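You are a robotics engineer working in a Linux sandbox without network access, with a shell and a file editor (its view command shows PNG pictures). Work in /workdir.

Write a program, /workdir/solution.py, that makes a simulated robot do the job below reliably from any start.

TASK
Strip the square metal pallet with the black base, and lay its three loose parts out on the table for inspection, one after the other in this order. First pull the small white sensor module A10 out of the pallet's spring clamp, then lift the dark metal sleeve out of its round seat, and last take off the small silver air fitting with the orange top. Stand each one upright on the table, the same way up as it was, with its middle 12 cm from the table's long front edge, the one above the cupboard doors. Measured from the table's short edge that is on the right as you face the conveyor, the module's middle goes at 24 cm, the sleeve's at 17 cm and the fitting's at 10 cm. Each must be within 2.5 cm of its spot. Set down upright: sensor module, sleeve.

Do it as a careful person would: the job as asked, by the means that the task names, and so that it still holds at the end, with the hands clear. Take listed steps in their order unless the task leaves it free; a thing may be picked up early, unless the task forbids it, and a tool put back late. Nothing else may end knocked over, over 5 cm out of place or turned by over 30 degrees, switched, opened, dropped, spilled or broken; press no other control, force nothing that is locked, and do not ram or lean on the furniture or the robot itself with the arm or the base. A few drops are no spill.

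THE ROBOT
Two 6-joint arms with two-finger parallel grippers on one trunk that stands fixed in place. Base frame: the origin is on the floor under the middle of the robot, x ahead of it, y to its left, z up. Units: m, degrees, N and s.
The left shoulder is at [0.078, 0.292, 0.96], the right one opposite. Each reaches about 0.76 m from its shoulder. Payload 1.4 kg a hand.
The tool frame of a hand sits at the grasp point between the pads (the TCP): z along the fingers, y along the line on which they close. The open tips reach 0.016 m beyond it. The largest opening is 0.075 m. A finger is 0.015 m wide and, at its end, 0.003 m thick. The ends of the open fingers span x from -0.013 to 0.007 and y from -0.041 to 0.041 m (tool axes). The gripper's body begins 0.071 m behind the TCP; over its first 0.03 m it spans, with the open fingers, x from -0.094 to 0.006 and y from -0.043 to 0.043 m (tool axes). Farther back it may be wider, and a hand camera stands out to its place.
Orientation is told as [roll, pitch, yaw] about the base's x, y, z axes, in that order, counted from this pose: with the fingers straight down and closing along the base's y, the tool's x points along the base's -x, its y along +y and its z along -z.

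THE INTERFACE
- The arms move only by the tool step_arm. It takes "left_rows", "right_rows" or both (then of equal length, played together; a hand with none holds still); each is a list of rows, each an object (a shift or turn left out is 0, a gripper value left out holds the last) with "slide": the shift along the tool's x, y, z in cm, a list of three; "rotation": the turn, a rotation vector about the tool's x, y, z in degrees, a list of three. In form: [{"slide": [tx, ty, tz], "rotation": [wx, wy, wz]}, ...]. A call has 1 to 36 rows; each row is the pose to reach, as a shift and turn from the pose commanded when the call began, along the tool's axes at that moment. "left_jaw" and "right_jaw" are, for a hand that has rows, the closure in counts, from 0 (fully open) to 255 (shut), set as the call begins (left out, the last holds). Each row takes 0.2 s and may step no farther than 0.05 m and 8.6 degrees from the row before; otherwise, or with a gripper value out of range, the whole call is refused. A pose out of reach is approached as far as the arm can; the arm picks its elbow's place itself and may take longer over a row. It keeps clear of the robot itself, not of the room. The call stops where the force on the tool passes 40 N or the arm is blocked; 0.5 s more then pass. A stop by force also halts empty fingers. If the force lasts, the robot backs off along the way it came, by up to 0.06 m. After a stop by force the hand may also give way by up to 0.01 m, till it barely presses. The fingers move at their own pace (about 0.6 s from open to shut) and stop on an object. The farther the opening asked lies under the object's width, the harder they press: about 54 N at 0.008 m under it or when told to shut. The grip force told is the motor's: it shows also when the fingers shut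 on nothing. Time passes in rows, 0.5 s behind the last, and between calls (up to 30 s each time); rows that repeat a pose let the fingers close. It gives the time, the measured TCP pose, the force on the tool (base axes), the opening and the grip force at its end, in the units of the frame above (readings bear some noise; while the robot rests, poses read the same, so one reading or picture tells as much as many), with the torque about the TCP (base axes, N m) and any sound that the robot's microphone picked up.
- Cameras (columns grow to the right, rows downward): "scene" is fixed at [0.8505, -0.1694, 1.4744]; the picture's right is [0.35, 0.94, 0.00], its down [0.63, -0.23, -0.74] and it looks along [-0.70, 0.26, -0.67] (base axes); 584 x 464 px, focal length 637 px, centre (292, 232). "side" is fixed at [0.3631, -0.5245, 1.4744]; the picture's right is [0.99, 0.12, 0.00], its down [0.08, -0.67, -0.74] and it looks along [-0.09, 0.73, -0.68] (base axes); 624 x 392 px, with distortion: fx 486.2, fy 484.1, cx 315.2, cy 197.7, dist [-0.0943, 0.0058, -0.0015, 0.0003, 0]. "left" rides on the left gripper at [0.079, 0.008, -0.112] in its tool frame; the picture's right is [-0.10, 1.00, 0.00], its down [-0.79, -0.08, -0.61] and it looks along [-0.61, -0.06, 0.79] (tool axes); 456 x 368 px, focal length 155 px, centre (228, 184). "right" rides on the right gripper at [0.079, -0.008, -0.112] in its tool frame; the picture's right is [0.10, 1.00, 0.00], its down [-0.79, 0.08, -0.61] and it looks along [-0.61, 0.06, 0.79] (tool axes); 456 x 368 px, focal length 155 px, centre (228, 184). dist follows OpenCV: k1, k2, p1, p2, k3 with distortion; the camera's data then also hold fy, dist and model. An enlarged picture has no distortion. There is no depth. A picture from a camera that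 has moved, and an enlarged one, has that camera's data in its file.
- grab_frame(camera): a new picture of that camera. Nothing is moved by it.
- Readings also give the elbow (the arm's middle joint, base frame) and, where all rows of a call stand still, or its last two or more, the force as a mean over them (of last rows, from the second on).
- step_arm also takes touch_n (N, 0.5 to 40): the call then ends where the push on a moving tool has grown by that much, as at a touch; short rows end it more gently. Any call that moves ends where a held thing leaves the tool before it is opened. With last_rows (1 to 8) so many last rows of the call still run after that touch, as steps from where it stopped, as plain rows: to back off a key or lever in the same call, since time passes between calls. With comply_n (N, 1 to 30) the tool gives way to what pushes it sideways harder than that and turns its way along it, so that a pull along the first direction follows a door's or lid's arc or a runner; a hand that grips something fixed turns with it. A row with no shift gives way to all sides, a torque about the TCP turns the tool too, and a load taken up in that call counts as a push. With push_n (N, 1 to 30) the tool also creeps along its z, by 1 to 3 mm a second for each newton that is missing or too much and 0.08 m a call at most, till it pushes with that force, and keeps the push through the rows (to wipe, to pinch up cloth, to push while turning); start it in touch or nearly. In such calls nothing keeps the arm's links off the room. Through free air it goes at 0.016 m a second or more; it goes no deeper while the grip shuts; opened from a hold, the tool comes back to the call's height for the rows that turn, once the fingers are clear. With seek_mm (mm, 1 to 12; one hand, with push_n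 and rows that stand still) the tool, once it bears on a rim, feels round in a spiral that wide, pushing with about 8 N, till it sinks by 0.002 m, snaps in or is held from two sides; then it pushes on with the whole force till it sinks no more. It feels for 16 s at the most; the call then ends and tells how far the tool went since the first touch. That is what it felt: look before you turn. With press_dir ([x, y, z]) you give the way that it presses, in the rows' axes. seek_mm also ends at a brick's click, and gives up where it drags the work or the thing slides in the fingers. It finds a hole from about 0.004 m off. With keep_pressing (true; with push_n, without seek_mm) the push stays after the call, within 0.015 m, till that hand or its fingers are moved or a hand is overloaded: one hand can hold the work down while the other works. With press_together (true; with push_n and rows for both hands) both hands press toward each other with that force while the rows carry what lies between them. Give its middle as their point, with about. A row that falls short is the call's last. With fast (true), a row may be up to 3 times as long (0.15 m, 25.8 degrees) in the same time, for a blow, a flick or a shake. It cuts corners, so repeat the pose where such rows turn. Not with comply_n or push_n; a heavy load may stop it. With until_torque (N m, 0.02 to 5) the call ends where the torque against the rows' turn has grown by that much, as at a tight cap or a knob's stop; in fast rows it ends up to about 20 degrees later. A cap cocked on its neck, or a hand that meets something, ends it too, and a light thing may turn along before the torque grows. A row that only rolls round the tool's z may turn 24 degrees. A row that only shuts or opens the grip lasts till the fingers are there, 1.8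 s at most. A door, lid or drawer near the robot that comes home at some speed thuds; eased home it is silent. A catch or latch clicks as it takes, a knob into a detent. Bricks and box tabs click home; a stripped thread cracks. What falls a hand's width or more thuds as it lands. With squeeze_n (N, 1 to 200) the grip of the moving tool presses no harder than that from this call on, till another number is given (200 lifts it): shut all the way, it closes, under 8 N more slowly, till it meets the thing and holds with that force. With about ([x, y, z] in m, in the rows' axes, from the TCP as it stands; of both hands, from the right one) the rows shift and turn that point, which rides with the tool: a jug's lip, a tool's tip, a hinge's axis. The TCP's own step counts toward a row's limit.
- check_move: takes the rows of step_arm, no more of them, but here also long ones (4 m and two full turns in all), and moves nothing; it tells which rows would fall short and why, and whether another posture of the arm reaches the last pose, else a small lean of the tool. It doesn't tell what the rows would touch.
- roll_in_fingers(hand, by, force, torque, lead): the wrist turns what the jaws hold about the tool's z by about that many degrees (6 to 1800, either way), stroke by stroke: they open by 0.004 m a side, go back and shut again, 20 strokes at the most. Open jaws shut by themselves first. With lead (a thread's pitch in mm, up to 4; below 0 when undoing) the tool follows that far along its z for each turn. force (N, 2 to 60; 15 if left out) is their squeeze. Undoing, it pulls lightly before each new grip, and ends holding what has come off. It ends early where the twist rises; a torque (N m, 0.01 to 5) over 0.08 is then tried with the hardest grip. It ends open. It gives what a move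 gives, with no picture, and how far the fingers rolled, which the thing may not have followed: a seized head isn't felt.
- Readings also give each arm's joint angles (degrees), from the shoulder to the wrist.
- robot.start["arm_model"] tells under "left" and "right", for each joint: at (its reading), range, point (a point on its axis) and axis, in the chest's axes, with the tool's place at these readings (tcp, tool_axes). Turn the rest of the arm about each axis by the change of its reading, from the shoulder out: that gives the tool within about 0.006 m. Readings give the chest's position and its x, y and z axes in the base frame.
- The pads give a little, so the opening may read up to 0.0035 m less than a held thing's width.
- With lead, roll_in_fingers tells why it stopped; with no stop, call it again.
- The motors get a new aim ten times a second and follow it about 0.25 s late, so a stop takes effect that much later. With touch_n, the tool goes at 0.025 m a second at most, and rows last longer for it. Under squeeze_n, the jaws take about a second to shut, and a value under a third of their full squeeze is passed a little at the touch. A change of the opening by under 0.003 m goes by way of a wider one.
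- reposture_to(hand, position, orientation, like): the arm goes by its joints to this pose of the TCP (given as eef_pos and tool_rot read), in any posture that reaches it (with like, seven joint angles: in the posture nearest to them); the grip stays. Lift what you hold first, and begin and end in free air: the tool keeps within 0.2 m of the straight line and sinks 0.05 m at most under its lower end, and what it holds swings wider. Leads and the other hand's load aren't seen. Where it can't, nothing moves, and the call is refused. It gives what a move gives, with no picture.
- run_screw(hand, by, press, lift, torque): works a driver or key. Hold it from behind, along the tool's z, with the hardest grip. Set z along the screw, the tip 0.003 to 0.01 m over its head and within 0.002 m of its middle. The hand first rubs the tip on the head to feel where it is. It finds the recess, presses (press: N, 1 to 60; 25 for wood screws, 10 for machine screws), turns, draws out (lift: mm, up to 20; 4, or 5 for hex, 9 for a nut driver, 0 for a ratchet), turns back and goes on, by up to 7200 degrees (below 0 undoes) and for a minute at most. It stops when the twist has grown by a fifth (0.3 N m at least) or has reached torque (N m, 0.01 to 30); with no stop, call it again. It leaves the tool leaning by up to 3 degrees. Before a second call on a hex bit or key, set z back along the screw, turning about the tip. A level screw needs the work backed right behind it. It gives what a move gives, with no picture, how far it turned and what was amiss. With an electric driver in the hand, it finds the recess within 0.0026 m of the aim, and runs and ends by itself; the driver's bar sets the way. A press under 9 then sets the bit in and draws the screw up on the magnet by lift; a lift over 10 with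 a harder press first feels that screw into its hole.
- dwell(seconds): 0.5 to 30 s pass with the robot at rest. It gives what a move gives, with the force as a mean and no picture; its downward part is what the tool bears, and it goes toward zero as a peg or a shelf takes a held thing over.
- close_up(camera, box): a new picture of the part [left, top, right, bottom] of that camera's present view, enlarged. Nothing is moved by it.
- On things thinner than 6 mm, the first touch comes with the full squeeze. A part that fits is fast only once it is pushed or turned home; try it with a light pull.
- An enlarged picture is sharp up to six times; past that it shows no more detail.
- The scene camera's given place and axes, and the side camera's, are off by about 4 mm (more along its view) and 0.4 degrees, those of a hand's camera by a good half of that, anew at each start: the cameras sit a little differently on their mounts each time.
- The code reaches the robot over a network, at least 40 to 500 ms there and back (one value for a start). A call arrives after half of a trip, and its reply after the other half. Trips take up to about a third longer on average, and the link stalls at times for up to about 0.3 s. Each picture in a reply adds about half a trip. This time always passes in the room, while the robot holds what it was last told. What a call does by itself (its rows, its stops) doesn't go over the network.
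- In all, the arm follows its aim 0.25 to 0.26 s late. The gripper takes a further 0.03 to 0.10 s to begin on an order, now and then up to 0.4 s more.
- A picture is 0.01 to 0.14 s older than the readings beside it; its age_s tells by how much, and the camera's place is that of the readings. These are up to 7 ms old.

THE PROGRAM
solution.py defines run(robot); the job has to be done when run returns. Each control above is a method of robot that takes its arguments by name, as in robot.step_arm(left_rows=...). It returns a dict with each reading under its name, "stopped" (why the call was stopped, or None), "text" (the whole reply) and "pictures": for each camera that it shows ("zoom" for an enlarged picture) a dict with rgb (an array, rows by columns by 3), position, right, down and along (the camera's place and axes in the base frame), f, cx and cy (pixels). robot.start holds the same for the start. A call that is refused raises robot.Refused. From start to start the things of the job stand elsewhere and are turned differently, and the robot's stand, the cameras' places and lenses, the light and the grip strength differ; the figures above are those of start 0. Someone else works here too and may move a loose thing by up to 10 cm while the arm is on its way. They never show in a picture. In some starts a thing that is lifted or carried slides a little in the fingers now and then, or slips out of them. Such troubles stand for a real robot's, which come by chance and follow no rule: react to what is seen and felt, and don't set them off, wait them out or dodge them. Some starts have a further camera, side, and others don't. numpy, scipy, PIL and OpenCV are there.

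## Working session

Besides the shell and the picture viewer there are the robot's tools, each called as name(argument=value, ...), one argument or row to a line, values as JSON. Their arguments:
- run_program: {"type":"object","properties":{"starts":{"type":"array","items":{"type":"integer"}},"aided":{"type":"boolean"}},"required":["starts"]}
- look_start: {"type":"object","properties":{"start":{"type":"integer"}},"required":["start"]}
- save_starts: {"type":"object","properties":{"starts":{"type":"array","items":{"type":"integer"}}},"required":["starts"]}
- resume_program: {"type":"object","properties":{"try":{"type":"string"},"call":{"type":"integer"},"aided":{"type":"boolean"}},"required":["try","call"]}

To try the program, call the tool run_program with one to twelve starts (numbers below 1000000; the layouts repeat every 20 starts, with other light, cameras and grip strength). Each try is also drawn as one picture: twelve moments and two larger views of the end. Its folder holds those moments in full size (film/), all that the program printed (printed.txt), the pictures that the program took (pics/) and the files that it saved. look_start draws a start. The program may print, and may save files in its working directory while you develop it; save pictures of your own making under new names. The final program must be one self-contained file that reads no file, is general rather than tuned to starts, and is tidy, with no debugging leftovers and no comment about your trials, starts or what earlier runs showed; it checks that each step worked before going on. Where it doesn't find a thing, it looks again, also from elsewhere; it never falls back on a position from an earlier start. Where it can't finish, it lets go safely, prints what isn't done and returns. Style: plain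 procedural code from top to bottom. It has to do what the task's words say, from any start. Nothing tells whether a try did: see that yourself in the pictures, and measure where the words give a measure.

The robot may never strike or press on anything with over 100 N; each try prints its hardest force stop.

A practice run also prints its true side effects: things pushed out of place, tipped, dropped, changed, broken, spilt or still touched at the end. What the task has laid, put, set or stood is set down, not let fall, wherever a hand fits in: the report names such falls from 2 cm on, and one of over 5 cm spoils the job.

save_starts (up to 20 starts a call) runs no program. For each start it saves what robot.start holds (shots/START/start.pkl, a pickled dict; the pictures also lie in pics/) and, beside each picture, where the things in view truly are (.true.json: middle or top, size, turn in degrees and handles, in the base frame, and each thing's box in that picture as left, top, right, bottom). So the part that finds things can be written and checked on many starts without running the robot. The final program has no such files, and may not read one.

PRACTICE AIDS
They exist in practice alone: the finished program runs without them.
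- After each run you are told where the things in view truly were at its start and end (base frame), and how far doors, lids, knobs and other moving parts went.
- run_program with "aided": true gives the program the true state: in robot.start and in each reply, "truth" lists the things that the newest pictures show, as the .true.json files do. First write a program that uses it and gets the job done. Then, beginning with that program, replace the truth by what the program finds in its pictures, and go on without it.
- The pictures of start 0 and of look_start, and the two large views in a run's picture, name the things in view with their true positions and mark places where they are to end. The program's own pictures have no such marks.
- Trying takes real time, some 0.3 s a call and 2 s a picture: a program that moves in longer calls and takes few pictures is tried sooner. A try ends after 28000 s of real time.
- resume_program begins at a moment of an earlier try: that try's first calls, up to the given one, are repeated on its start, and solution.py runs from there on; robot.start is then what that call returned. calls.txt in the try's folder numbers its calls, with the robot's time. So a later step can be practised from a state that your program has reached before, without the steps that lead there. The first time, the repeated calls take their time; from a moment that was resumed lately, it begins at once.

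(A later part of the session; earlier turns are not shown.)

```bash
cd /workdir && cat src/c_vision.py src/d_arm.py
```

```text
# ---------------------------------------------------------------- fitting shapes to pictures

def camera_pose(picture):
    left, _, right = np.linalg.svd(np.stack([picture["right"], picture["down"], picture["along"]], 1))
    return pose(picture["position"], left @ right)


def make_view(picture, camera=None):
    """A picture with its colour gradients and the pose of its camera."""
    smooth = cv2.GaussianBlur(np.log(picture["rgb"].astype(np.float32) + 20), (0, 0), 0.9)
    return SimpleNamespace(rgb=picture["rgb"], smooth=smooth, f=picture["f"],
                           centre=np.array([picture["cx"], picture["cy"]]) - 0.5,
                           size=np.array(picture["rgb"].shape[1::-1]),
                           gx=cv2.Sobel(smooth, cv2.CV_32F, 1, 0) / 8, gy=cv2.Sobel(smooth, cv2.CV_32F, 0, 1) / 8,
                           free=np.ones(picture["rgb"].shape[:2], np.float32),
                           camera=camera_pose(picture) if camera is None else camera)


def pixels(view, points):
    """Pixels of points given in the camera's frame."""
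    return points[..., :2] / np.maximum(points[..., 2:], 0.005) * view.f + view.centre


def sample(image, places):
    places = np.clip(places, -9, 9999).astype(np.float32)
    return cv2.remap(image, places[..., 0], places[..., 1], cv2.INTER_LINEAR)


def along_lines(starts, ends, spacing):
    """Points spread evenly over line segments, and the direction at each."""
    lengths = norm(ends - starts, axis=1)
    counts = np.maximum(1, np.round(lengths / spacing)).astype(int)
    line = np.repeat(np.arange(len(counts)), counts)
    share = np.concatenate([(np.arange(n) + 0.5) / n for n in counts])
    spans = (ends - starts)[line]
    return starts[line] + share[:, None] * spans, spans / lengths[line, None]


def rim(solid, height):
    return np.c_[solid.corners, np.full(len(solid.corners), height)]


def hidden(solids, points, eye):
    """Which points lie behind one of the solids, seen from eye."""
    result = np.zeros(len(points), bool)
    for solid in solids:
        depth = points @ solid.normals.T - solid.offsets + 0.0002
        rate = (eye - points) @ solid.normals.T
        crossing = -depth / np.where(np.abs(rate) < 1e-9, 1e-9, rate)
        enter = np.where(rate < -1e-9, crossing, 0).max(1)
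        leave = np.where(rate >= -1e-9, crossing, 1).min(1)
        result |= leave > enter
    return result


def outline(solids, eye, spacing):
    """Points and directions on the edges of a shape that show from eye."""
    starts, ends = [], []
    for solid in solids:
        top, bottom = rim(solid, solid.top), rim(solid, solid.bottom)
        if solid.edges != "none":
            starts.append(top)
            ends.append(np.roll(top, -1, 0))
        if solid.edges == "all":
            facing = (solid.normals @ eye > solid.offsets)[:-2]
            upright = (facing != np.roll(facing, 1)) | (len(top) <= 6)
            starts += [bottom, bottom[upright]]
            ends += [np.roll(bottom, -1, 0), top[upright]]
    points, directions = along_lines(np.vstack(starts), np.vstack(ends), spacing)
    shown = ~hidden(solids, points, eye)
    return points[shown], directions[shown]


def project_edges(view, placed, points, directions):
    """For edge points of a thing placed in the camera's frame: 3D places, pixels and normals of those in sight."""
    spots = carry(placed, points)
    places = pixels(view, spots)
    tangents = pixels(view, carry(placed, points + 1e-4 * directions)) - places
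    tangents /= norm(tangents, axis=1, keepdims=True) + 1e-12
    seen = (spots[:, 2] > 0.02) & (places > 3).all(1) & (places < view.size - 4).all(1)
    seen &= sample(view.free, places[None])[0] > 0.99
    return spots[seen], places[seen], np.c_[-tangents[seen, 1], tangents[seen, 0]]


def edge_strength(gx, gy, nx, ny):
    """How strongly the colour changes along the normal rather than across it."""
    return np.maximum(norm(gx * nx + gy * ny, axis=-1) - norm(gy * nx - gx * ny, axis=-1), 0)


def nearest_edges(view, places, normals, reach):
    """Offsets along the normals to the likeliest edge within reach, and a weight for each."""
    steps = np.arange(-reach, reach + 0.01, 0.5)
    probes = places[:, None] + steps[None, :, None] * normals[:, None]
    strength = edge_strength(sample(view.gx, probes), sample(view.gy, probes),
                             normals[:, 0, None, None], normals[:, 1, None, None])
    before, here, after = strength[:, :-2], strength[:, 1:-1], strength[:, 2:]
    merit = ((here >= before) & (here > after)) * here / (here + 0.08) * np.exp(-(steps[1:-1] / reach) ** 2)
    peak = np.arange(len(places)), merit.argmax(1)
    before, here, after = before[peak], here[peak], after[peak]
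    fraction = np.clip(0.5 * (before - after) / np.minimum(before - 2 * here + after, -1e-9), -0.5, 0.5)
    return steps[1:-1][peak[1]] + 0.5 * fraction, (merit[peak] > 0) * here / (here + 0.05)


def fit_edges(view, placed, edges, spread, reaches=(8, 6, 4, 3, 3, 2, 2), pivot=(0, 0, 0)):
    """Refines a thing's pose in the camera's frame; returns it and how well the edges agree (0 to 1).

    edges(eye) gives the edge points; spread says how far the pose may plausibly shift (m) and turn about
    pivot (degrees), along the three axes that the thing has at the outset.
    """
    spread = np.r_[spread[:3], np.radians(spread[3:])]
    axes, moved, quality = placed[:3, :3], np.zeros(6), 0.0
    for reach in reaches:
        spots, places, normals = project_edges(view, placed, *edges(inv(placed)[:3, 3]))
        if len(spots) < 15:
            return placed, 0.0
        offsets, weights = nearest_edges(view, places, normals, reach)
        centre = carry(placed, pivot)
        pull = np.c_[normals, -(normals * spots[:, :2]).sum(1) / spots[:, 2]] * view.f / spots[:, 2:]
        slopes = np.c_[pull @ axes, np.cross(spots - centre, pull) @ axes] * spread
        step = np.zeros(6)
        for _ in range(4):
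            trust = weights / (1 + ((offsets - slopes @ step) / (0.3 * reach)) ** 2)
            step = np.linalg.solve(slopes.T @ (slopes * trust[:, None]) + np.eye(6), slopes.T @ (trust * offsets) - moved)
        moved += step
        change = turn(axes @ (step * spread)[3:])
        placed = pose(centre - change @ centre + axes @ (step * spread)[:3], change) @ placed
        quality = float(np.mean(weights * np.exp(-0.5 * ((offsets - slopes @ step) / 0.8) ** 2)))
    return placed, quality


def slide_edges(view, guesses, edges, reach):
    """Slides each guessed pose across the picture, by up to reach pixels, to where its edges fit best; best first."""
    maps, results, half = [], [], int(reach) // 2
    for angle in np.arange(8) * np.pi / 8:
        strength = edge_strength(view.gx, view.gy, np.float32(np.cos(angle)), np.float32(np.sin(angle)))
        maps.append(np.pad(cv2.GaussianBlur(view.free * strength / (strength + 0.05), (0, 0), 2)[::2, ::2], half + 1))
    for placed in guesses:
        spots, places, normals = project_edges(view, placed, *edges(inv(placed)[:3, 3]))
        if len(spots) < 15:
            continue
        bins = np.round(np.arctan2(normals[:, 1], normals[:, 0]) / np.pi * 8).astype(int) % 8
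        total = sum(maps[b][y + 1:y + 2 * half + 2, x + 1:x + 2 * half + 2]
                    for (x, y), b in zip(np.round(places / 2).astype(int), bins))
        y, x = np.unravel_index(total.argmax(), total.shape)
        shift = np.array([x - half, y - half, 0]) * 2 / view.f * spots[:, 2].mean()
        results.append((total.max() / len(spots), shifted(placed, shift)))
    return [placed for _, placed in sorted(results, key=lambda result: -result[0])]


def best(fits):
    return max(fits, key=lambda fit: fit[1], default=(None, 0.0))


def pallet_edges(eye):
    return outline(PALLET, eye, 0.0025)


def fit_pallet(view, placed, doubt):
    """Refines the pallet's pose in the camera's frame, where the camera's aim is uncertain by doubt degrees."""
    middle = UP * PLATE_HEIGHT
    centre = carry(placed, middle)
    rolls = np.radians(np.arange(-(doubt // 2), doubt // 2 + 1) * 2)
    guesses = [pose(centre * depth, turn(centre / norm(centre) * roll)) @ placed
               for roll in rolls for depth in np.linspace(-0.012, 0.012, 7) * doubt]
    guesses = slide_edges(view, guesses, pallet_edges, min(view.f * np.radians(doubt) + 16, 100))[:4] + [placed]
    spread = [0.02, 0.02, 0.02, 3, 3, 3]
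    found = best(fit_edges(view, guess, pallet_edges, spread, pivot=middle) for guess in guesses)
    for _ in range(3):
        others = [found[0] @ pose(middle, turn(tilt)) @ pose(-middle) for tilt in 0.04 * np.vstack([np.eye(3), -np.eye(3)])]
        others += [shifted(found[0], centre * depth) for depth in (-0.025, 0.025)]
        other = best(fit_edges(view, guess, pallet_edges, spread, pivot=middle) for guess in others)
        if other[1] < found[1] + 0.01:
            break
        found = other
    return found


def finger_points(points, side, opening):
    return (points + [0, opening / 2, 0]) * [1, side, 1]


def finger_edges(opening):
    lines = [finger_points(FINGER, side, opening) for side in (-1, 1)]
    found = along_lines(np.vstack([line[:-1] for line in lines]), np.vstack([line[1:] for line in lines]), 0.0015)
    return lambda eye: found


def mask_hand(view, mount, opening):
    """Marks the part of a hand camera's picture that the hand itself fills."""
    pieces = [finger_points(points, side, opening) for side in (-1, 1)
              for points in (FINGER[:5], np.vstack([FINGER[[0, 4, 5]], FINGER_ROOT]))]
    pieces.append(np.array([(x, y, z) for x in (-0.094, 0.006) for y in (-0.045, 0.045) for z in (-0.066, -0.12)]))
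    for piece in pieces:
        hull = cv2.convexHull(np.round(pixels(view, carry(inv(mount), piece))).astype(np.int32))
        cv2.fillConvexPoly(view.free, hull, 0)
    view.free = cv2.erode(view.free, np.ones((5, 5)))


# ---------------------------------------------------------------- the arms

JOINTS = [0, 1, 3, 4, 5, 6]
JOINT_MARGIN = 2.0
PLAY = np.radians([0.15, 0.7, 0.45, 0.45, 0.35, 0.2])
WIDEST = 0.075


class Unfinished(Exception):
    """A step could not be done."""


def make_arm(robot, side):
    model = robot.start["arm_model"][side]
    chest = pose(robot.start["chest position"], np.array(robot.start["chest axes"]).T)
    arm = SimpleNamespace(robot=robot, side=side, sightings=[], lag=[-PLAY, PLAY.copy()],
                          points=carry(chest, np.array(model["point"])[JOINTS]),
                          axes=np.array(model["axis"])[JOINTS] @ chest[:3, :3].T,
                          home=np.radians(model["at"])[JOINTS], limits=np.radians(model["range"])[JOINTS],
                          tool=chest @ pose(model["tcp"], np.array(model["tool_axes"]).T))
    arm.axes /= norm(arm.axes, axis=1, keepdims=True)
    take_readings(arm, robot.start)
    arm.command = arm.read
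    arm.mount = inv(arm.read) @ camera_pose(robot.start["pictures"][side])
    arm.stated_mount = arm.mount
    return arm


def take_readings(arm, reply):
    arm.read = pose(reply[arm.side + "_eef_pos"], tool_axes(*reply[arm.side + "_tool_rot"]))
    arm.angles = np.radians(reply[arm.side + "_joint angles"])[JOINTS]
    finer = solve(arm, arm.read)
    if finer is not None:
        arm.angles = finer
    arm.opening = reply[arm.side + "_opening"]
    arm.force = np.array(reply[arm.side + "_wrist_force"])


def forward(arm, angles):
    """The tool's pose at these joint angles, and how it changes with each of them."""
    frame, points, axes = np.eye(4), [], []
    for point, axis, angle in zip(arm.points, arm.axes, angles - arm.home):
        points.append(carry(frame, point))
        axes.append(frame[:3, :3] @ axis)
        rotation = turn(axis * angle)
        frame = frame @ pose(point - rotation @ point, rotation)
    tool = frame @ arm.tool
    return tool, np.c_[np.cross(axes, tool[:3, 3] - points), axes].T


def solve(arm, target):
    """Joint angles for a tool pose, in the arm's present kind of posture; None where there are none."""
    angles = arm.angles.copy()
    for _ in range(40):
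        tool, slopes = forward(arm, angles)
        miss = difference(target, tool)
        if norm(miss) < 2e-5:
            return angles
        step = slopes.T @ np.linalg.solve(slopes @ slopes.T + 1e-5 * np.eye(6), miss)
        angles += step * min(1, 0.3 / np.abs(step).max())
        angles[2] = max(angles[2], np.radians(5))
    return None


def joint_errors(arm, angles):
    """How far the joints truly stand from their readings, judged by the sightings made in like postures."""
    if not arm.sightings:
        return np.zeros(6)
    postures, errors = np.array(arm.sightings).transpose(1, 0, 2)
    weights = (norm((postures - angles) * [1, 1, 1, 0.5, 0.5, 0.3], axis=1) ** 2 + 0.003) ** -2
    return weights @ errors / weights.sum()


def true_pose(arm, angles=None):
    angles = arm.angles if angles is None else angles
    return forward(arm, angles + joint_errors(arm, angles))[0]


def readings_at(arm, target):
    """The joint readings with which the tool truly is at target, and by how many degrees they stay in range."""
    angles = solve(arm, target)
    if angles is None:
        return arm.angles, -90.0
    angles = angles - joint_errors(arm, angles - joint_errors(arm, angles))
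    return angles, np.degrees(min(*(angles - arm.limits[:, 0]), *(arm.limits[:, 1] - angles), angles[2] - np.radians(25)))


def reachable(arm, *targets):
    return all(readings_at(arm, target)[1] > JOINT_MARGIN for target in targets)


def send(arm, poses, jaw=None, **options):
    """Commands the tool through these poses, one a row; returns why it stopped early, or None."""
    if jaw is not None:
        options[arm.side + "_jaw"] = int(np.clip(round(255 * (1 - jaw / WIDEST)), 0, 255))
    for first in range(0, len(poses), 36):
        steps = [inv(arm.command) @ target for target in poses[first:first + 36]]
        rows = [{"slide": (step[:3, 3] * 100).tolist(), "rotation": np.degrees(turn_vector(step[:3, :3])).tolist()}
                for step in steps]
        reply = arm.robot.step_arm(**{arm.side + "_rows": rows}, **options)
        take_readings(arm, reply)
        arm.command = arm.command @ steps[-1]
        LOG(arm, reply, options)
        stop = reply["stopped"] or ("out of reach" if "out of reach" in reply["text"] else None)
        if stop:
            arm.command = arm.read
            return stop
    return None


def move(arm, *path, pace=0.025, learn=True, **options):
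    """Takes the tool through the true poses of path, leading each joint by the lag that its friction causes."""
    poses, angles, way = [], arm.angles, np.zeros(6)
    for target in path:
        goal, margin = readings_at(arm, target)
        if margin < -3:
            raise Unfinished("a pose is out of the arm's reach")
        span = goal - angles
        change = difference(target, true_pose(arm, angles))
        count = int(np.ceil(max(norm(change[:3]) / pace, np.degrees(norm(change[3:])) / 4, np.degrees(np.abs(span).max()) / 5, 1)))
        way = np.clip(np.degrees(span) / 0.2, -1, 1)
        lead = (arm.lag[1] * (1 + way) + arm.lag[0] * (1 - way)) / 2
        aims = np.clip(angles + lead + np.outer(np.arange(1, count + 1) / count, span), *(arm.limits + [0.005, -0.005]).T)
        poses += [forward(arm, aim)[0] for aim in aims]
        angles = angles + span
    stop = send(arm, poses + poses[-1:], **options)
    if learn and not stop:
        for lag, moved in zip(arm.lag, (way == -1, way == 1)):
            lag += 0.5 * moved * (np.clip(aims[-1] - arm.angles, -0.03, 0.03) - lag)
    return stop


def settle(arm, target, within=0.001):
    """Works against the joints' friction until the tool is at target."""
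    for _ in range(6):
        miss = difference(target, true_pose(arm))
        if (norm(miss[:3]) < within and np.degrees(norm(miss[3:])) < 1) or move(arm, target):
            break
    return norm(difference(target, true_pose(arm))[:3])


def set_jaws(arm, opening, **options):
    return send(arm, [arm.command] * 4, jaw=opening, **options)


def close_up(robot, camera, whole, points, margin=4):
    """An enlarged picture of where these points (in the camera's frame) show in the whole picture."""
    height, width = whole["rgb"].shape[:2]
    places = points[:, :2] / np.maximum(points[:, 2:], 0.01) * whole["f"] + [whole["cx"], whole["cy"]]
    low, high = places.min(0) - margin, places.max(0) + margin
    size = np.clip(high - low, np.array([width, height]) / 6, [width, height])
    low = np.clip((low + high - size) / 2, 0, [width, height] - size)
    return robot.close_up(camera=camera, box=[int(v) for v in np.r_[low, low + size]])["pictures"]["zoom"]


def hand_view(arm, points, margin=4):
    """An enlarged view of these points from the hand's camera."""
    whole = arm.robot.start["pictures"][arm.side]
    picture = close_up(arm.robot, arm.side, whole, carry(inv(true_pose(arm) @ arm.mount), points), margin)
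    angles = solve(arm, camera_pose(picture) @ inv(arm.stated_mount))
    view = make_view(picture, true_pose(arm, angles) @ arm.mount)
    view.angles = angles
    return view


def calibrate_mount(arm):
    """Finds where the camera sits on the hand from where it sees the open fingers."""
    edges = finger_edges(arm.opening)
    view = hand_view(arm, carry(true_pose(arm), edges(None)[0]), margin=12)
    guesses = [shifted(inv(arm.mount), [0, 0, depth]) for depth in np.arange(-0.012, 0.0121, 0.002)]
    spread = [0.004, 0.004, 0.004, 0.2, 0.2, 0.2]
    placed, quality = max((fit_edges(view, guess, edges, spread) for guess in slide_edges(view, guesses, edges, 40)[:3]),
                          key=lambda fit: fit[1])
    print("mount", quality, np.round(difference(inv(placed), arm.mount) * 1000, 1))
    if quality > 0.45:
        arm.mount = inv(placed)
    return quality > 0.45
```

```bash
cd /workdir && cat src/e_find.py src/dbg.py src/v3.py lib.py env.py
```

```text
# ---------------------------------------------------------------- finding the pallet and the table's corner

def plan_edges(view, frame, xs, ys, length):
    """On a grid in frame's xy plane: how clear an edge along y and one along x is, and where the picture shows it."""
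    grid = np.stack([*np.meshgrid(xs, ys, indexing="ij"), np.zeros((len(xs), len(ys)))], -1)
    places = pixels(view, carry(inv(view.camera) @ frame, grid))
    colours = cv2.GaussianBlur(sample(view.smooth, places), (0, 0), 0.7)
    shown = cv2.erode((sample(view.free, places) > 0.99).astype(np.float32), np.ones((5, 5)))
    edges = []
    for axis, box in enumerate([(length, 1), (1, length)]):
        across, along = (norm(cv2.blur(np.gradient(colours, axis=a) * shown[..., None], box), axis=-1) for a in (axis, 1 - axis))
        strength = np.maximum(across - along, 0)
        edges.append(strength / (strength + 0.02))
    return edges[0], edges[1], shown


def square_guesses(view):
    """Poses at which the outline of the pallet's plate might lie, the likeliest first."""
    cell, eye, found = 0.0025, view.camera[:3, 3], []
    steps = np.arange(-0.45, 0.45, cell)
    for yaw in range(0, 90, 3):
        frame = pose(WORKSPACE + UP * PLATE_HEIGHT, about_z(yaw))
        ends, sides, _ = plan_edges(view, frame, steps, steps, 3)
        for size in range(54, 72):
            runs = [np.sqrt(cv2.blur(edges, box).clip(0)) for edges, box in ((ends, (size, 1)), (sides, (1, size)))]
            a, b = size // 2, size // 2 - size
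            score = runs[0][:-size, a:b] + runs[0][size:, a:b] + runs[1][a:b, :-size] + runs[1][a:b, size:]
            row, column = np.unravel_index(score.argmax(), score.shape)
            middle = carry(frame, [steps[row] + size * cell / 2, steps[column] + size * cell / 2, 0])
            found.append((score.max(), eye + (middle - eye) * PLATE_WIDTH / (size * cell) - UP * PLATE_HEIGHT, yaw))
    guesses = []
    for _, place, yaw in sorted(found, key=lambda entry: -entry[0]):
        if len(guesses) < 24 and all(norm(place - guess[:3, 3]) > 0.02 for guess in guesses):
            guesses += [pose(place, about_z(yaw + quarter)) for quarter in (0, 90, 180, 270)]
    return guesses


def search_pallet(view):
    """The pallet's pose in the camera's frame, wherever it shows in the picture, and how well it fits."""
    fits = [fit_edges(view, inv(view.camera) @ guess, pallet_edges, [0.01, 0.01, 0.01, 1, 1, 3], reaches=(4, 3, 2, 2))
            for guess in square_guesses(view)]
    return max(fits, key=lambda fit: fit[1])


import pickle
TRACE=[]
TRUTH={}
SHORT={'sensor module':'mod','worn lens sleeve':'slv','air fitting':'fit','workpiece pallet':'pal'}
def rpy(T): return np.round(Rotation.from_matrix(T[:3,:3]@TOOL_DOWN).as_euler('xyz',degrees=True),1)
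def mm(d): return np.round(np.asarray(d)*[1000,1000,1000,57.3,57.3,57.3][:len(d)],1)
def note_truth(reply):
    s=''
    for t in reply.get('truth',[]):
        n=t['name']
        if 'centre' not in t or (n in SHORT and t['centre'][1]>.45) or 'moves' in t: continue
        o=TRUTH.get(n)
        if o is not None and norm(np.array(o['centre'])-t['centre'])>.15 and n not in SHORT: continue
        if o is not None and (o['centre']!=t['centre'] or o.get('tilt')!=t.get('tilt') or o.get('yaw')!=t.get('yaw')):
            s+=f" {SHORT.get(n,n)}{[int(round(v*1000)) for v in t['centre']]}t{t.get('tilt')}y{t.get('yaw')}"
        TRUTH[n]=t
    return s
def LOG(arm, reply, options):
    s=note_truth(reply)
    TRACE.append(dict(side=arm.side,cmd=arm.command.copy(),read=arm.read.copy(),true=true_pose(arm),q=arm.angles.copy(),F=arm.force,t=reply['time_s'],opt=dict(options),stop=reply['stopped'],truth=dict(TRUTH),op=arm.opening))
    extra=[l for l in reply['text'].split('\n') if not l.startswith(('left_','right_','time_s','chest','left joints','right joints'))]
    print(f"  {reply['time_s']:.1f} {arm.side[0]}",mm(true_pose(arm)[:3,3]),rpy(true_pose(arm)),'lag',mm(difference(arm.command,arm.read)[:3]),'op',round(arm.opening*1000,1),s,extra or '')
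import builtins
LOGFILE=[]
def print(*a,**k):
    LOGFILE.append(' '.join(str(x) for x in a))
def flush():
    open('log.txt','w').write('\n'.join(LOGFILE)+'\n');pickle.dump(TRACE,open('trace.pkl','wb'))

DATA=[]
def keep(tag,view,**k):
    DATA.append(dict(tag=tag,rgb=view.rgb,f=view.f,cx=view.centre[0]+.5,cy=view.centre[1]+.5,camera=view.camera,free=view.free>0,truth=dict(TRUTH),**k))
def around(frame,r,low=0,high=.03): return carry(frame,[(x,y,z) for x in(-r,r) for y in(-r,r) for z in(low,high)])
def look(arm,pts,margin=4):
    v=hand_view(arm,pts,margin);mask_hand(v,arm.mount,arm.opening);return v
def sight_pallet(arm, pallet, doubt):
    view=look(arm,around(pallet,.08,.045,.07),4+doubt)
    placed,quality=fit_pallet(view,pallet,doubt)
    tool=pallet@inv(placed)@inv(arm.mount)
    print('sight',round(quality,2),'change',mm(difference(tool,true_pose(arm,view.angles))))
    if quality>0.35:
        arm.sightings.append((view.angles,solve(arm,tool)-view.angles));view.camera=tool@arm.mount
    keep('pallet',view,pallet=pallet,q=quality)
    return quality

def tp():
    t=TRUTH['workpiece pallet'];return pose([*t['centre'][:2],.8],about_z(t['yaw']+90))

def run(robot):
    try: run2(robot)
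    finally:
        flush();pickle.dump(DATA,open('data.pkl','wb'))

def run2(robot):
    np.set_printoptions(suppress=True)
    note_truth(robot.start)
    L=make_arm(robot,'left');R=make_arm(robot,'right')
    move(R,pose([.24,-.40,1.0],tool_axes(0,0,0)))
    move(L,pose([.24,.42,1.0],tool_axes(0,0,0)))
    fits=[]
    for cam in ('scene','side'):
        if cam not in robot.start['pictures']: continue
        whole=robot.start['pictures'][cam];h,w=whole['rgb'].shape[:2]
        view=make_view(robot.close_up(camera=cam,box=[0,0,w,h])['pictures']['zoom'])
        placed,q=search_pallet(view)
        z=make_view(close_up(robot,cam,whole,around(placed,.08,0,.07),8))
        placed,q2=fit_edges(z,placed,pallet_edges,[.01,.01,.01,1,1,2])
        print(cam,q,q2,mm(difference(z.camera@placed,tp())))
        if q2>.45: fits.append((view,placed))
    Ps=[v.camera@p for v,p in fits]
    pallet=pose(np.mean([P[:3,3] for P in Ps],0),about_z(heading(sum(P[:3,0] for P in Ps))));c=pallet[:3,3]
    for v,p in fits: v.camera=pallet@inv(p);keep('fixed',v,pallet=pallet)
    mine=pallet@inv(tp())
    calibrate_mount(L)
    names=list(SHORT)[:3]
    where=lambda n: carry(mine,TRUTH[n]['centre'])
    homes=[where(n) for n in names];goals=[carry(pallet,[-.05,y,.012]) for y in(-.13,-.2,-.27)]
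    def shots(tag,places):
        for p in places: keep(tag,look(L,around(pose(p),.025,-.015,.015)),pallet=pallet,mine=mine,at=p)
    over=pose(c+[0,0,.15],tool_axes(0,-12,0))
    survey=pose(c+[-.12,-.17,.17],tool_axes(-5,-12,0))
    move(L,over);sight_pallet(L,pallet,8);shots('over',homes)
    move(L,survey);sight_pallet(L,pallet,3)
    keep('survey',look(L,around(pose(goals[1]),.6)),pallet=pallet,mine=mine)
    keep('survey2',look(L,carry(pallet,[(x,y,0) for x in(-.2,.05) for y in(-.41,0)])),pallet=pallet,mine=mine)
    jobs=[('sensor module',.010,-8,0,.046,-15,.013),('worn lens sleeve',.012,-30,-25,.035,-45,.011),('air fitting',.0115,-35,-30,.035,-50,.010)]
    for (name,up,pitch,yaw,op,gyaw,half),goal in zip(jobs,goals):
        print('==',name)
        for k in range(3):
            c0=where(name)
            grasp=pose(c0+[0,0,up]-about_z(yaw)@[.004 if name[0]=='s' else .0065,0,0],tool_axes(0,pitch,yaw))
            move(L,shifted(grasp,[0,0,.045]),jaw=op)
            sight_pallet(L,pallet,3);shots('hover',[c0])
            if norm(c0-where(name))>.002: print('MOVED',name,c0,TRUTH[name]);continue
            move(L,shifted(grasp,[0,0,.022]),pace=.008)
            settle(L,shifted(grasp,[0,0,.022]),.0015)
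            if norm(c0-where(name))<.002: break
            print('MOVED late',name,c0,TRUTH[name])
        move(L,shifted(grasp,[0,0,.003]),pace=.005)
        settle(L,grasp)
        set_jaws(L,0,squeeze_n=30)
        held=inv(true_pose(L))@pose(c0-[0,0,half])
        def inhand():
            print('inhand',mm(carry(inv(true_pose(L)),where(name))),TRUTH[name]['tilt'])
        inhand()
        move(L,shifted(true_pose(L),[0,0,.012]),pace=.004,learn=False);inhand()
        move(L,shifted(grasp,[0,0,.045]),pace=.012);inhand()
        shots('held',[where(name)])
        spot=pose(goal-[0,0,.012],about_z(gyaw-yaw))@inv(held)
        move(L,shifted(spot,[0,0,.085]),pace=.02);inhand()
        move(L,shifted(spot,[0,0,.015]),pace=.015);inhand()
        shots('held',[where(name)])
        for k in range(14):
            z=L.read[2,3]
            send(L,[shifted(L.command,[0,0,-.003])])
            if k>2 and z-L.read[2,3]<.0008: break
        inhand()
        send(L,[shifted(L.command,[0,0,.004])])
        set_jaws(L,L.opening+.012)
        move(L,shifted(true_pose(L),[0,0,.03]),pace=.008)
        move(L,shifted(spot,[0,0,.085]))
    move(L,survey,jaw=.075);sight_pallet(L,pallet,3)
    keep('survey2',look(L,carry(pallet,[(x,y,0) for x in(-.2,.05) for y in(-.41,0)])),pallet=pallet,mine=mine);shots('end',goals)
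    move(L,over);sight_pallet(L,pallet,3);shots('empty',homes)
import sys,glob,os,pickle,json
from env import *
for f in sorted(glob.glob('/workdir/src/[a-u]_*.py')): exec(compile(open(f).read(),f,'exec'))
exec(open('/workdir/src/dbg.py').read())
def draw(view,placed,solids,scale=2,crop=None,col=(255,255,0),im=None,sp=0.0007):
    if im is None: im=cv2.resize(view.rgb,None,fx=scale,fy=scale,interpolation=cv2.INTER_CUBIC)
    P,_=outline(solids,inv(placed)[:3,3],sp)
    for x,y in (pixels(view,carry(placed,P))+.5)*scale:
        if 0<=x<im.shape[1] and 0<=y<im.shape[0]: im[int(y),int(x)]=col
    return im
def cropto(view,im,placed,pts,scale,size=None):
    p=(pixels(view,carry(placed,pts))+.5)*scale;lo=np.maximum(p.min(0),0).astype(int);hi=p.max(0).astype(int)
    c=im[lo[1]:hi[1],lo[0]:hi[0]]
    if size and c.size: c=cv2.resize(c,None,fx=size/max(c.shape[:2]),fy=size/max(c.shape[:2]),interpolation=cv2.INTER_CUBIC)
    return c
print=builtins.print
def undist(p):
    p=dict(p)
    if 'dist' in p:
        K=np.array([[p['f'],0,p['cx']-.5],[0,p['fy'],p['cy']-.5],[0,0,1]]);K2=K.copy();K2[1,1]=p['f']
        p['rgb']=cv2.undistort(p['rgb'],K,np.array(p['dist']),None,K2)
    return p
def truth_of(i,name='workpiece pallet'):
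    for c in ('scene','side','right','left'):
        f=f'/workdir/shots/{i}/pics/000_{c}.true.json'
        if os.path.exists(f):
            for t in json.load(open(f))['things']:
                if t['name']==name and t['centre'][1]<.45: return t
def loadviews(run):
    out=[]
    for d in pickle.load(open(f'/workdir/runs/{run}/data.pkl','rb')):
        v=make_view(d,d['camera']);v.free=d['free'].astype(np.float32);v.d=d;v.tag=d['tag'];out.append(v)
    return out
import sys,pickle,json,glob
import numpy as np
np.set_printoptions(suppress=True,precision=2,linewidth=170)
class FR:
    def __init__(s,i): s.start=pickle.load(open(f'/workdir/shots/{i}/start.pkl','rb'))
def loadpic(f):
    import cv2
    p=json.load(open(f[:-4]+'.json'));p={k:(np.array(v) if isinstance(v,list) else v) for k,v in p.items()};p['rgb']=cv2.imread(f)[...,::-1].copy();return p
def sheet(f,ims,cols):
    import cv2
    h=max(i.shape[0] for i in ims);w=max(i.shape[1] for i in ims)
    M=np.zeros((h*((len(ims)+cols-1)//cols),w*cols,3),np.uint8)
    for k,i in enumerate(ims): M[(k//cols)*h:(k//cols)*h+i.shape[0],(k%cols)*w:(k%cols)*w+i.shape[1]]=i
    cv2.imwrite(f,M[...,::-1])
```

```bash
cd /workdir && cat m4.py t5.py t1.py mont.py; ls runs; ls runs/007_start17
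```

```text
from lib import *
V=pickle.load(open('views.pkl','rb'))
def hexa(r,b,t,a0): 
    a=np.radians(a0+60*np.arange(6));return prism(np.c_[r*np.cos(a),r*np.sin(a)],b,t)
def SL(p): return [post(0,0,p[0],0,p[1]),post(0,0,p[2],p[1],p[3]),post(0,0,p[4],p[3],p[5]),post(0,0,p[6],p[5],p[7]),ring(0,0,p[8],p[7]+.02)]
def FI(p): return [post(0,0,p[0],0,p[1]),hexa(p[2],p[1],p[3],0),post(0,0,4.6,p[3],p[4],edges='none'),post(0,0,p[5],p[4],p[6]),ring(0,0,p[7],p[6]+.02)]
def MO(p): return [block(-11,11,-17,17,0,1.6),block(p[0],p[1],p[2],p[3],1.6,p[4]),post(0,p[5],p[6],p[4],p[7]),post(0,p[5],p[8],p[7],p[9]),ring(0,p[5],p[10],p[9]+.02),block(p[11],p[12],p[13],p[14],p[4],p[4]+.5,edges='top')]
jobs={'SL':(SL,[7.1,8.5,6.8,13,6.6,16,6.3,23,5.2],(21,11.8,47),['004_start1/pics/064','002_start0/pics/003','003_start3/pics/004','002_start0/pics/001','003_start1/pics/003','003_start3/pics/005','004_start1/pics/006','003_start1/pics/024','003_start1/pics/020']),
'FI':(FI,[4.8,5.5,7.3,16.5,19.3,5.9,21,2.9],(50.3,50,47),['004_start1/pics/106','002_start0/pics/003','003_start3/pics/004','002_start0/pics/001','003_start1/pics/003','003_start3/pics/005','004_start1/pics/032','003_start1/pics/024','003_start1/pics/027']),
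'MO':(MO,[-10.4,10.4,-16.5,16.5,11.5,-4.2,8.3,13.5,4.6,27,3.2,-8.6,-.5,5,15],(-30,-4,59),['002_start0/pics/002','003_start1/pics/008','003_start1/pics/021','003_start1/pics/025','003_start1/pics/028','003_start1/pics/014','003_start3/pics/005','003_start1/pics/003','003_start3/pics/004'])}
ims=[]
for name,(M,p,at,fs) in jobs.items():
    p=np.array(p,float);vs=[make_view(loadpic('runs/'+f+'_zoom.png')) for f in fs];pls=[V['runs/'+f+'_zoom.png']@pose(np.array(at)/1000) for f in fs]
    occ=[s for s in PALLET if s.top-s.bottom>.001]
    def edges(sol):
        def f(eye):
            P,D=outline(sol,eye,.0008);k=~hidden(occ,P+np.array(at)/1000+[0,0,.0003],eye+np.array(at)/1000);return P[k],D[k]
        return f
    def score(p):
        t=0;e=edges(M(p))
        for v,pl in zip(vs,pls):
            sp,px,n=project_edges(v,pl,*e(inv(pl)[:3,3]))
            if len(px)<10: continue
            s=edge_strength(sample(v.gx,px[None])[0],sample(v.gy,px[None])[0],n[:,:1],n[:,1:]);t+=np.mean(s/(s+.08))
        return t/len(vs)
    for it in range(4):
        pls=[fit_edges(v,pl,edges(M(p)),[.001,.001,.001,.2,.2,1],reaches=(4,3,2,2))[0] for v,pl in zip(vs,pls)]
        for i in range(len(p)):
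            c=[]
            for d in (-.6,-.3,-.15,0,.15,.3,.6):
                q=p.copy();q[i]+=d;c.append((score(q),d))
            p[i]+=max(c)[1]
    print(name,np.round(p,1),round(score(p),3))
    print(' offsets',np.round(np.mean([(inv(V['runs/'+f+'_zoom.png'])@pl)[:3,3]*1000 for f,pl in zip(fs,pls)],0),1),[round(fit_edges(v,pl,edges(M(p)),[.001,.001,.001,.2,.2,1],reaches=(3,2))[1],2) for v,pl in zip(vs,pls)])
    r=.019 if name=='MO' else .01
    box=[(x,y,z) for x in(-r,r) for y in(-r,r) for z in(-.002,.027)]
    for v,pl in list(zip(vs,pls))[:6]:
        s=int(np.ceil(300/(v.f/norm(pl[:3,3])*(r*2+.02))))
        ims.append(cropto(v,draw(v,pl,M(p),s,sp=.0003),pl,box,s,300))
sheet('v1.png',ims,6)
from lib import *
import time
rng=np.random.default_rng(0);out={}
for s in map(int,sys.argv[1:]):
    line=f'{s}:'
    for k,v in enumerate([v for v in loadviews(f'007_start{s}') if v.tag=='pallet']):
        t=time.time();pl,q=fit_pallet(v,inv(v.camera)@v.d['pallet'],6);t=time.time()-t
        out[s,k]=pl;line+=f" {v.d['q']:.2f}>{q:.2f}"
        bad=0
        for r in range(2):
            doubt=8 if k==0 else 4
            d=pose(rng.normal(size=3)*.0012*doubt,turn(rng.normal(size=3)*np.radians(doubt/3)))
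            p2,q2=fit_pallet(v,d@pl,doubt);e=norm(inv(p2)[:3,3]-inv(pl)[:3,3])
            if e>.002: line+=f'[{q2:.2f} {e*1000:.0f}mm]'
    print(line,round(t,1))
pickle.dump(out,open(f'fit{sys.argv[1]}.pkl','wb'))
from lib import *
import time
for i in range(int(sys.argv[1]),int(sys.argv[2])):
    st=FR(i).start;c=truth_of(i)['centre'];s=f'{i}:'
    for cam in ('scene','side'):
        if cam not in st['pictures']: continue
        v=make_view(undist(st['pictures'][cam]));t=time.time()
        G=square_guesses(v);d=[norm(g[:3,3]-[c[0],c[1],.8]) for g in G[::4]]
        fits=sorted([fit_edges(v, inv(v.camera) @ g, pallet_edges, [0.01, 0.01, 0.01, 1, 1, 3], reaches=(4, 3, 2, 2)) for g in G],key=lambda f:-f[1])
        P=v.camera@fits[0][0]
        s+=f" {cam} rank{np.argmin(d)} q{fits[0][1]:.2f}/{fits[1][1]:.2f} {mm(difference(P,pose([c[0],c[1],.8])))} {time.time()-t:.1f}s"
    print(s)
import sys
from PIL import Image, ImageDraw
out=sys.argv[1]; cols=int(sys.argv[2]); sc=float(sys.argv[3]); fs=sys.argv[4:]
ims=[Image.open(f).convert('RGB') for f in fs]
w=int(max(i.width for i in ims)*sc);h=int(max(i.height for i in ims)*sc)
M=Image.new('RGB',(w*cols,h*((len(ims)+cols-1)//cols)))
for i,(im,f) in enumerate(zip(ims,fs)):
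    im=im.resize((int(im.width*sc),int(im.height*sc)),Image.LANCZOS)
    ImageDraw.Draw(im).text((3,3),'/'.join(f.split('/')[-3:]),fill=(255,255,0))
    M.paste(im,((i%cols)*w,(i//cols)*h))
M.save(out)
002_start0
003_start1
003_start3
004_start1
005_start2
005_start4
005_start5
005_start6
006_start10
006_start11
006_start12
006_start13
006_start14
006_start15
006_start16
006_start7
006_start8
006_start9
007_start17
007_start18
007_start19
007_start20
007_start21
007_start22
007_start23
007_start26
calls.txt
data.pkl
film
film.png
log.txt
pics
printed.txt
solution.py
trace.pkl
```

View /workdir/start0/pics/000_scene.png

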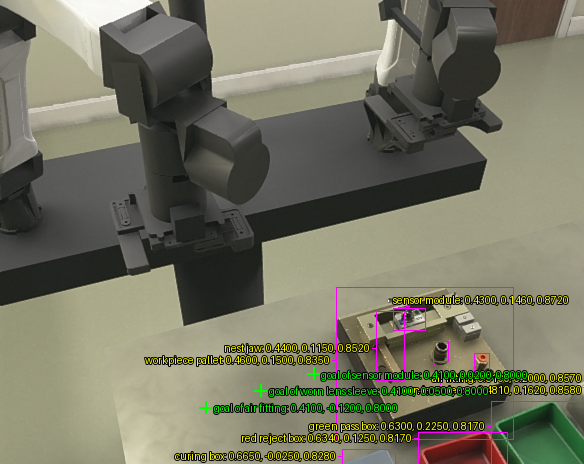

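View /workdir/start0/pics/000_side.png

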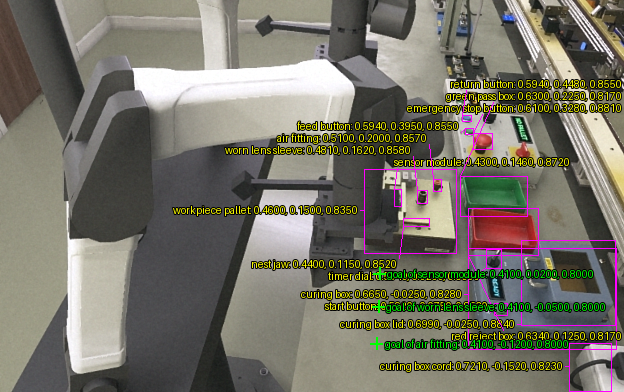

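```bash
cd /workdir && ls runs/007_start19/pics | head -30; python mont.py v1.png 2 1 runs/007_start19/pics/003_zoom.png runs/007_start26/pics/003_zoom.png runs/007_start19/pics/005_zoom.png runs/007_start26/pics/005_zoom.png; grep -E "scene|side" runs/007_start*/log.txt
```

```text
000_left.json
000_left.png
000_right.json
000_right.png
000_scene.json
000_scene.png
000_side.json
000_side.png
003_zoom.json
003_zoom.png
004_zoom.json
004_zoom.png
006_zoom.json
006_zoom.png
007_zoom.json
007_zoom.png
008_zoom.json
008_zoom.png
011_zoom.json
011_zoom.png
012_zoom.json
012_zoom.png
013_zoom.json
013_zoom.png
014_zoom.json
014_zoom.png
016_zoom.json
016_zoom.png
017_zoom.json
017_zoom.png
runs/007_start17/log.txt:scene 0.6826330050860185 0.7013783237377212 [ 1.4 -1.1 -7.1 -0.1 -0.6  0.1]
runs/007_start17/log.txt:side 0.5750096849117423 0.7262919533916339 [-2.   3.6 -0.4  0.  -0.2  0. ]
runs/007_start18/log.txt:scene 0.6156912294043195 0.6483528889222064 [ -0.3  -1.7 -17.5   0.3  -0.7  -0.1]
runs/007_start18/log.txt:side 0.5953086765202064 0.7334286310786973 [-0.3 -1.9 -6.  -0.3 -0.2 -0. ]
runs/007_start19/log.txt:scene 0.29904503348538936 0.19835437187165322 [ 210.2  -93.6 -101.7    1.3   -2.7    0.8]
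runs/007_start19/log.txt:side 0.6683245791290825 0.7549934785610866 [-2.3 -3.4 -5.9 -0.4  0.1 -0.1]
runs/007_start20/log.txt:scene 0.5967731703585644 0.5580088170158666 [ 7.6  3.4  7.2  0.1 -0.9 -0.5]
runs/007_start20/log.txt:side 0.6663084651761945 0.6881541365012322 [-3.8 -1.4 -0.4 -0.4 -0.2  0.1]
runs/007_start21/log.txt:scene 0.6525277138879815 0.7187574955702529 [ 2.4  5.2  0.5 -0.1 -0.1 -0.6]
runs/007_start21/log.txt:side 0.5719312756571072 0.7407751566186507 [-3.   4.1 -3.2  0.  -0.1  0. ]
runs/007_start22/log.txt:scene 0.6695013902516128 0.7182972919275985 [ 6.6  1.2  1.9 -0.2 -0.3 -0.1]
runs/007_start22/log.txt:side 0.5943296652345125 0.7256176142339981 [-9.3  0.6 -4.   0.1 -0.1 -0. ]
runs/007_start23/log.txt:scene 0.5666154717604843 0.732774598659819 [ 6.7 -2.   3.   0.1 -0.3  0.3]
runs/007_start23/log.txt:side 0.5894791090597807 0.6855941438149901 [-0.6  0.4 -4.7  0.2 -0.1 -0.1]
runs/007_start26/log.txt:scene 0.31471102037835025 0.18817182793669768 [173.8 -72.2 -66.3   1.5   1.3  89.5]
runs/007_start26/log.txt:side 0.5239766819726145 0.7065679788008792 [ 5.1  4.1 -2.3  0.2 -0.4  0.1]Traceback (most recent call last):
  File "/workdir/mont.py", line 4, in <module>
    ims=[Image.open(f).convert('RGB') for f in fs]
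         ~~~~~~~~~~^^^
    fp = builtins.open(filename, "rb")
FileNotFoundError: [Errno 2] No such file or directory: 'runs/007_start26/pics/003_zoom.png'
```

View /workdir/v1.png

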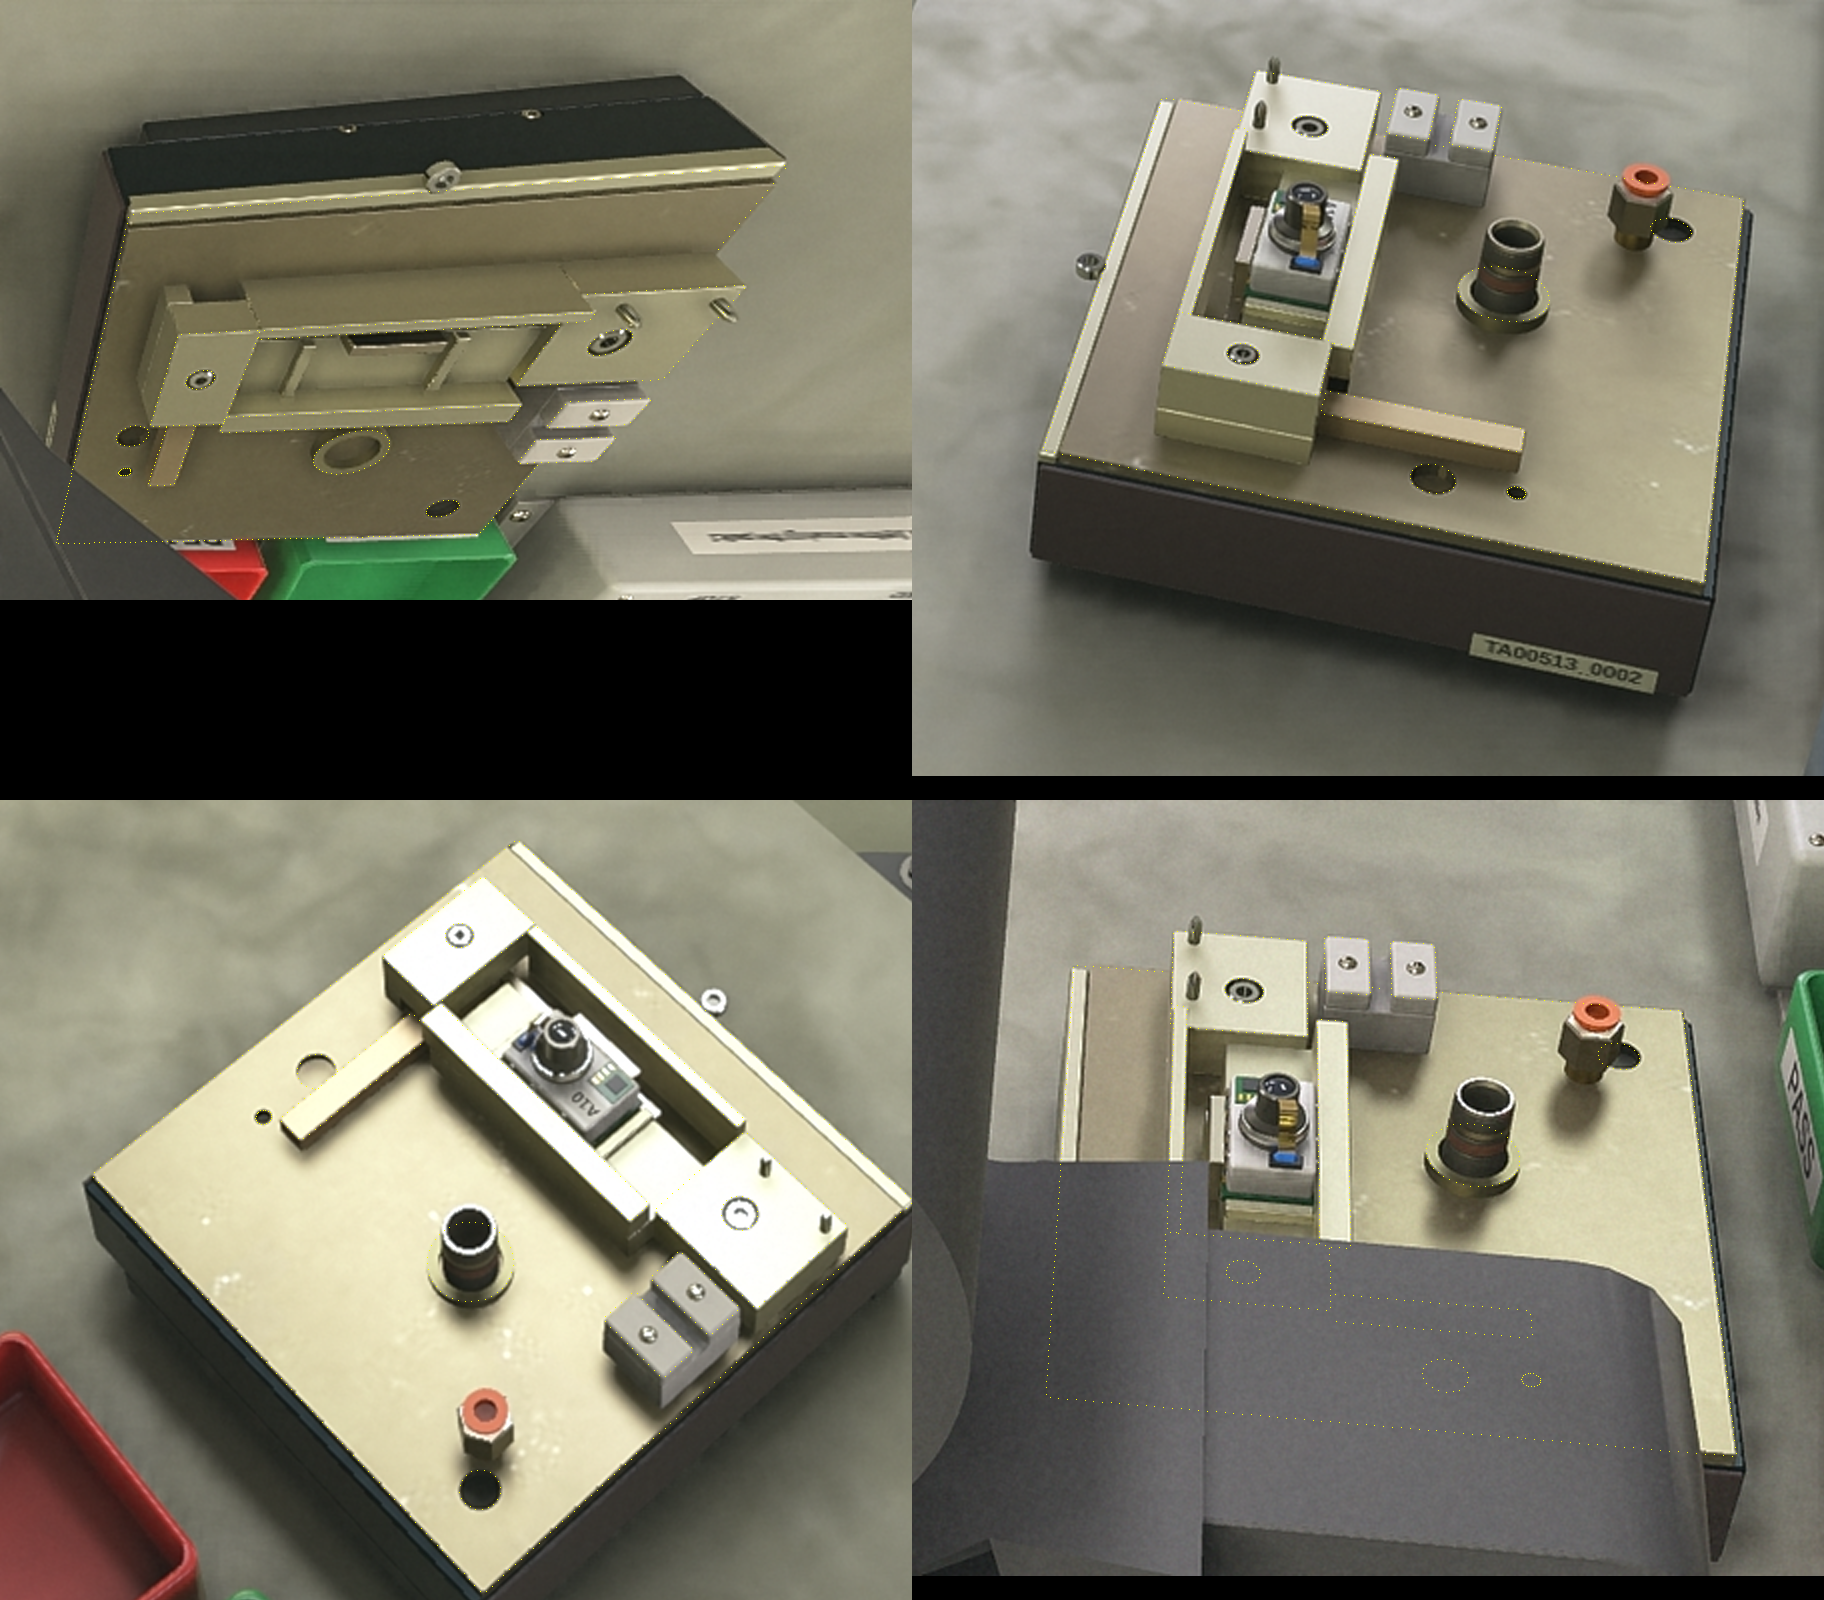

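```bash
cd /workdir && ls runs/007_start26/pics | grep png | head -8; python mont.py v1.png 2 1 runs/007_start19/pics/003_zoom.png runs/007_start26/pics/000_scene.png runs/007_start19/pics/000_scene.png runs/007_start19/pics/006_zoom.png
```

```text
000_left.png
000_right.png
000_scene.png
000_side.png
004_zoom.png
005_zoom.png
006_zoom.png
007_zoom.png
```

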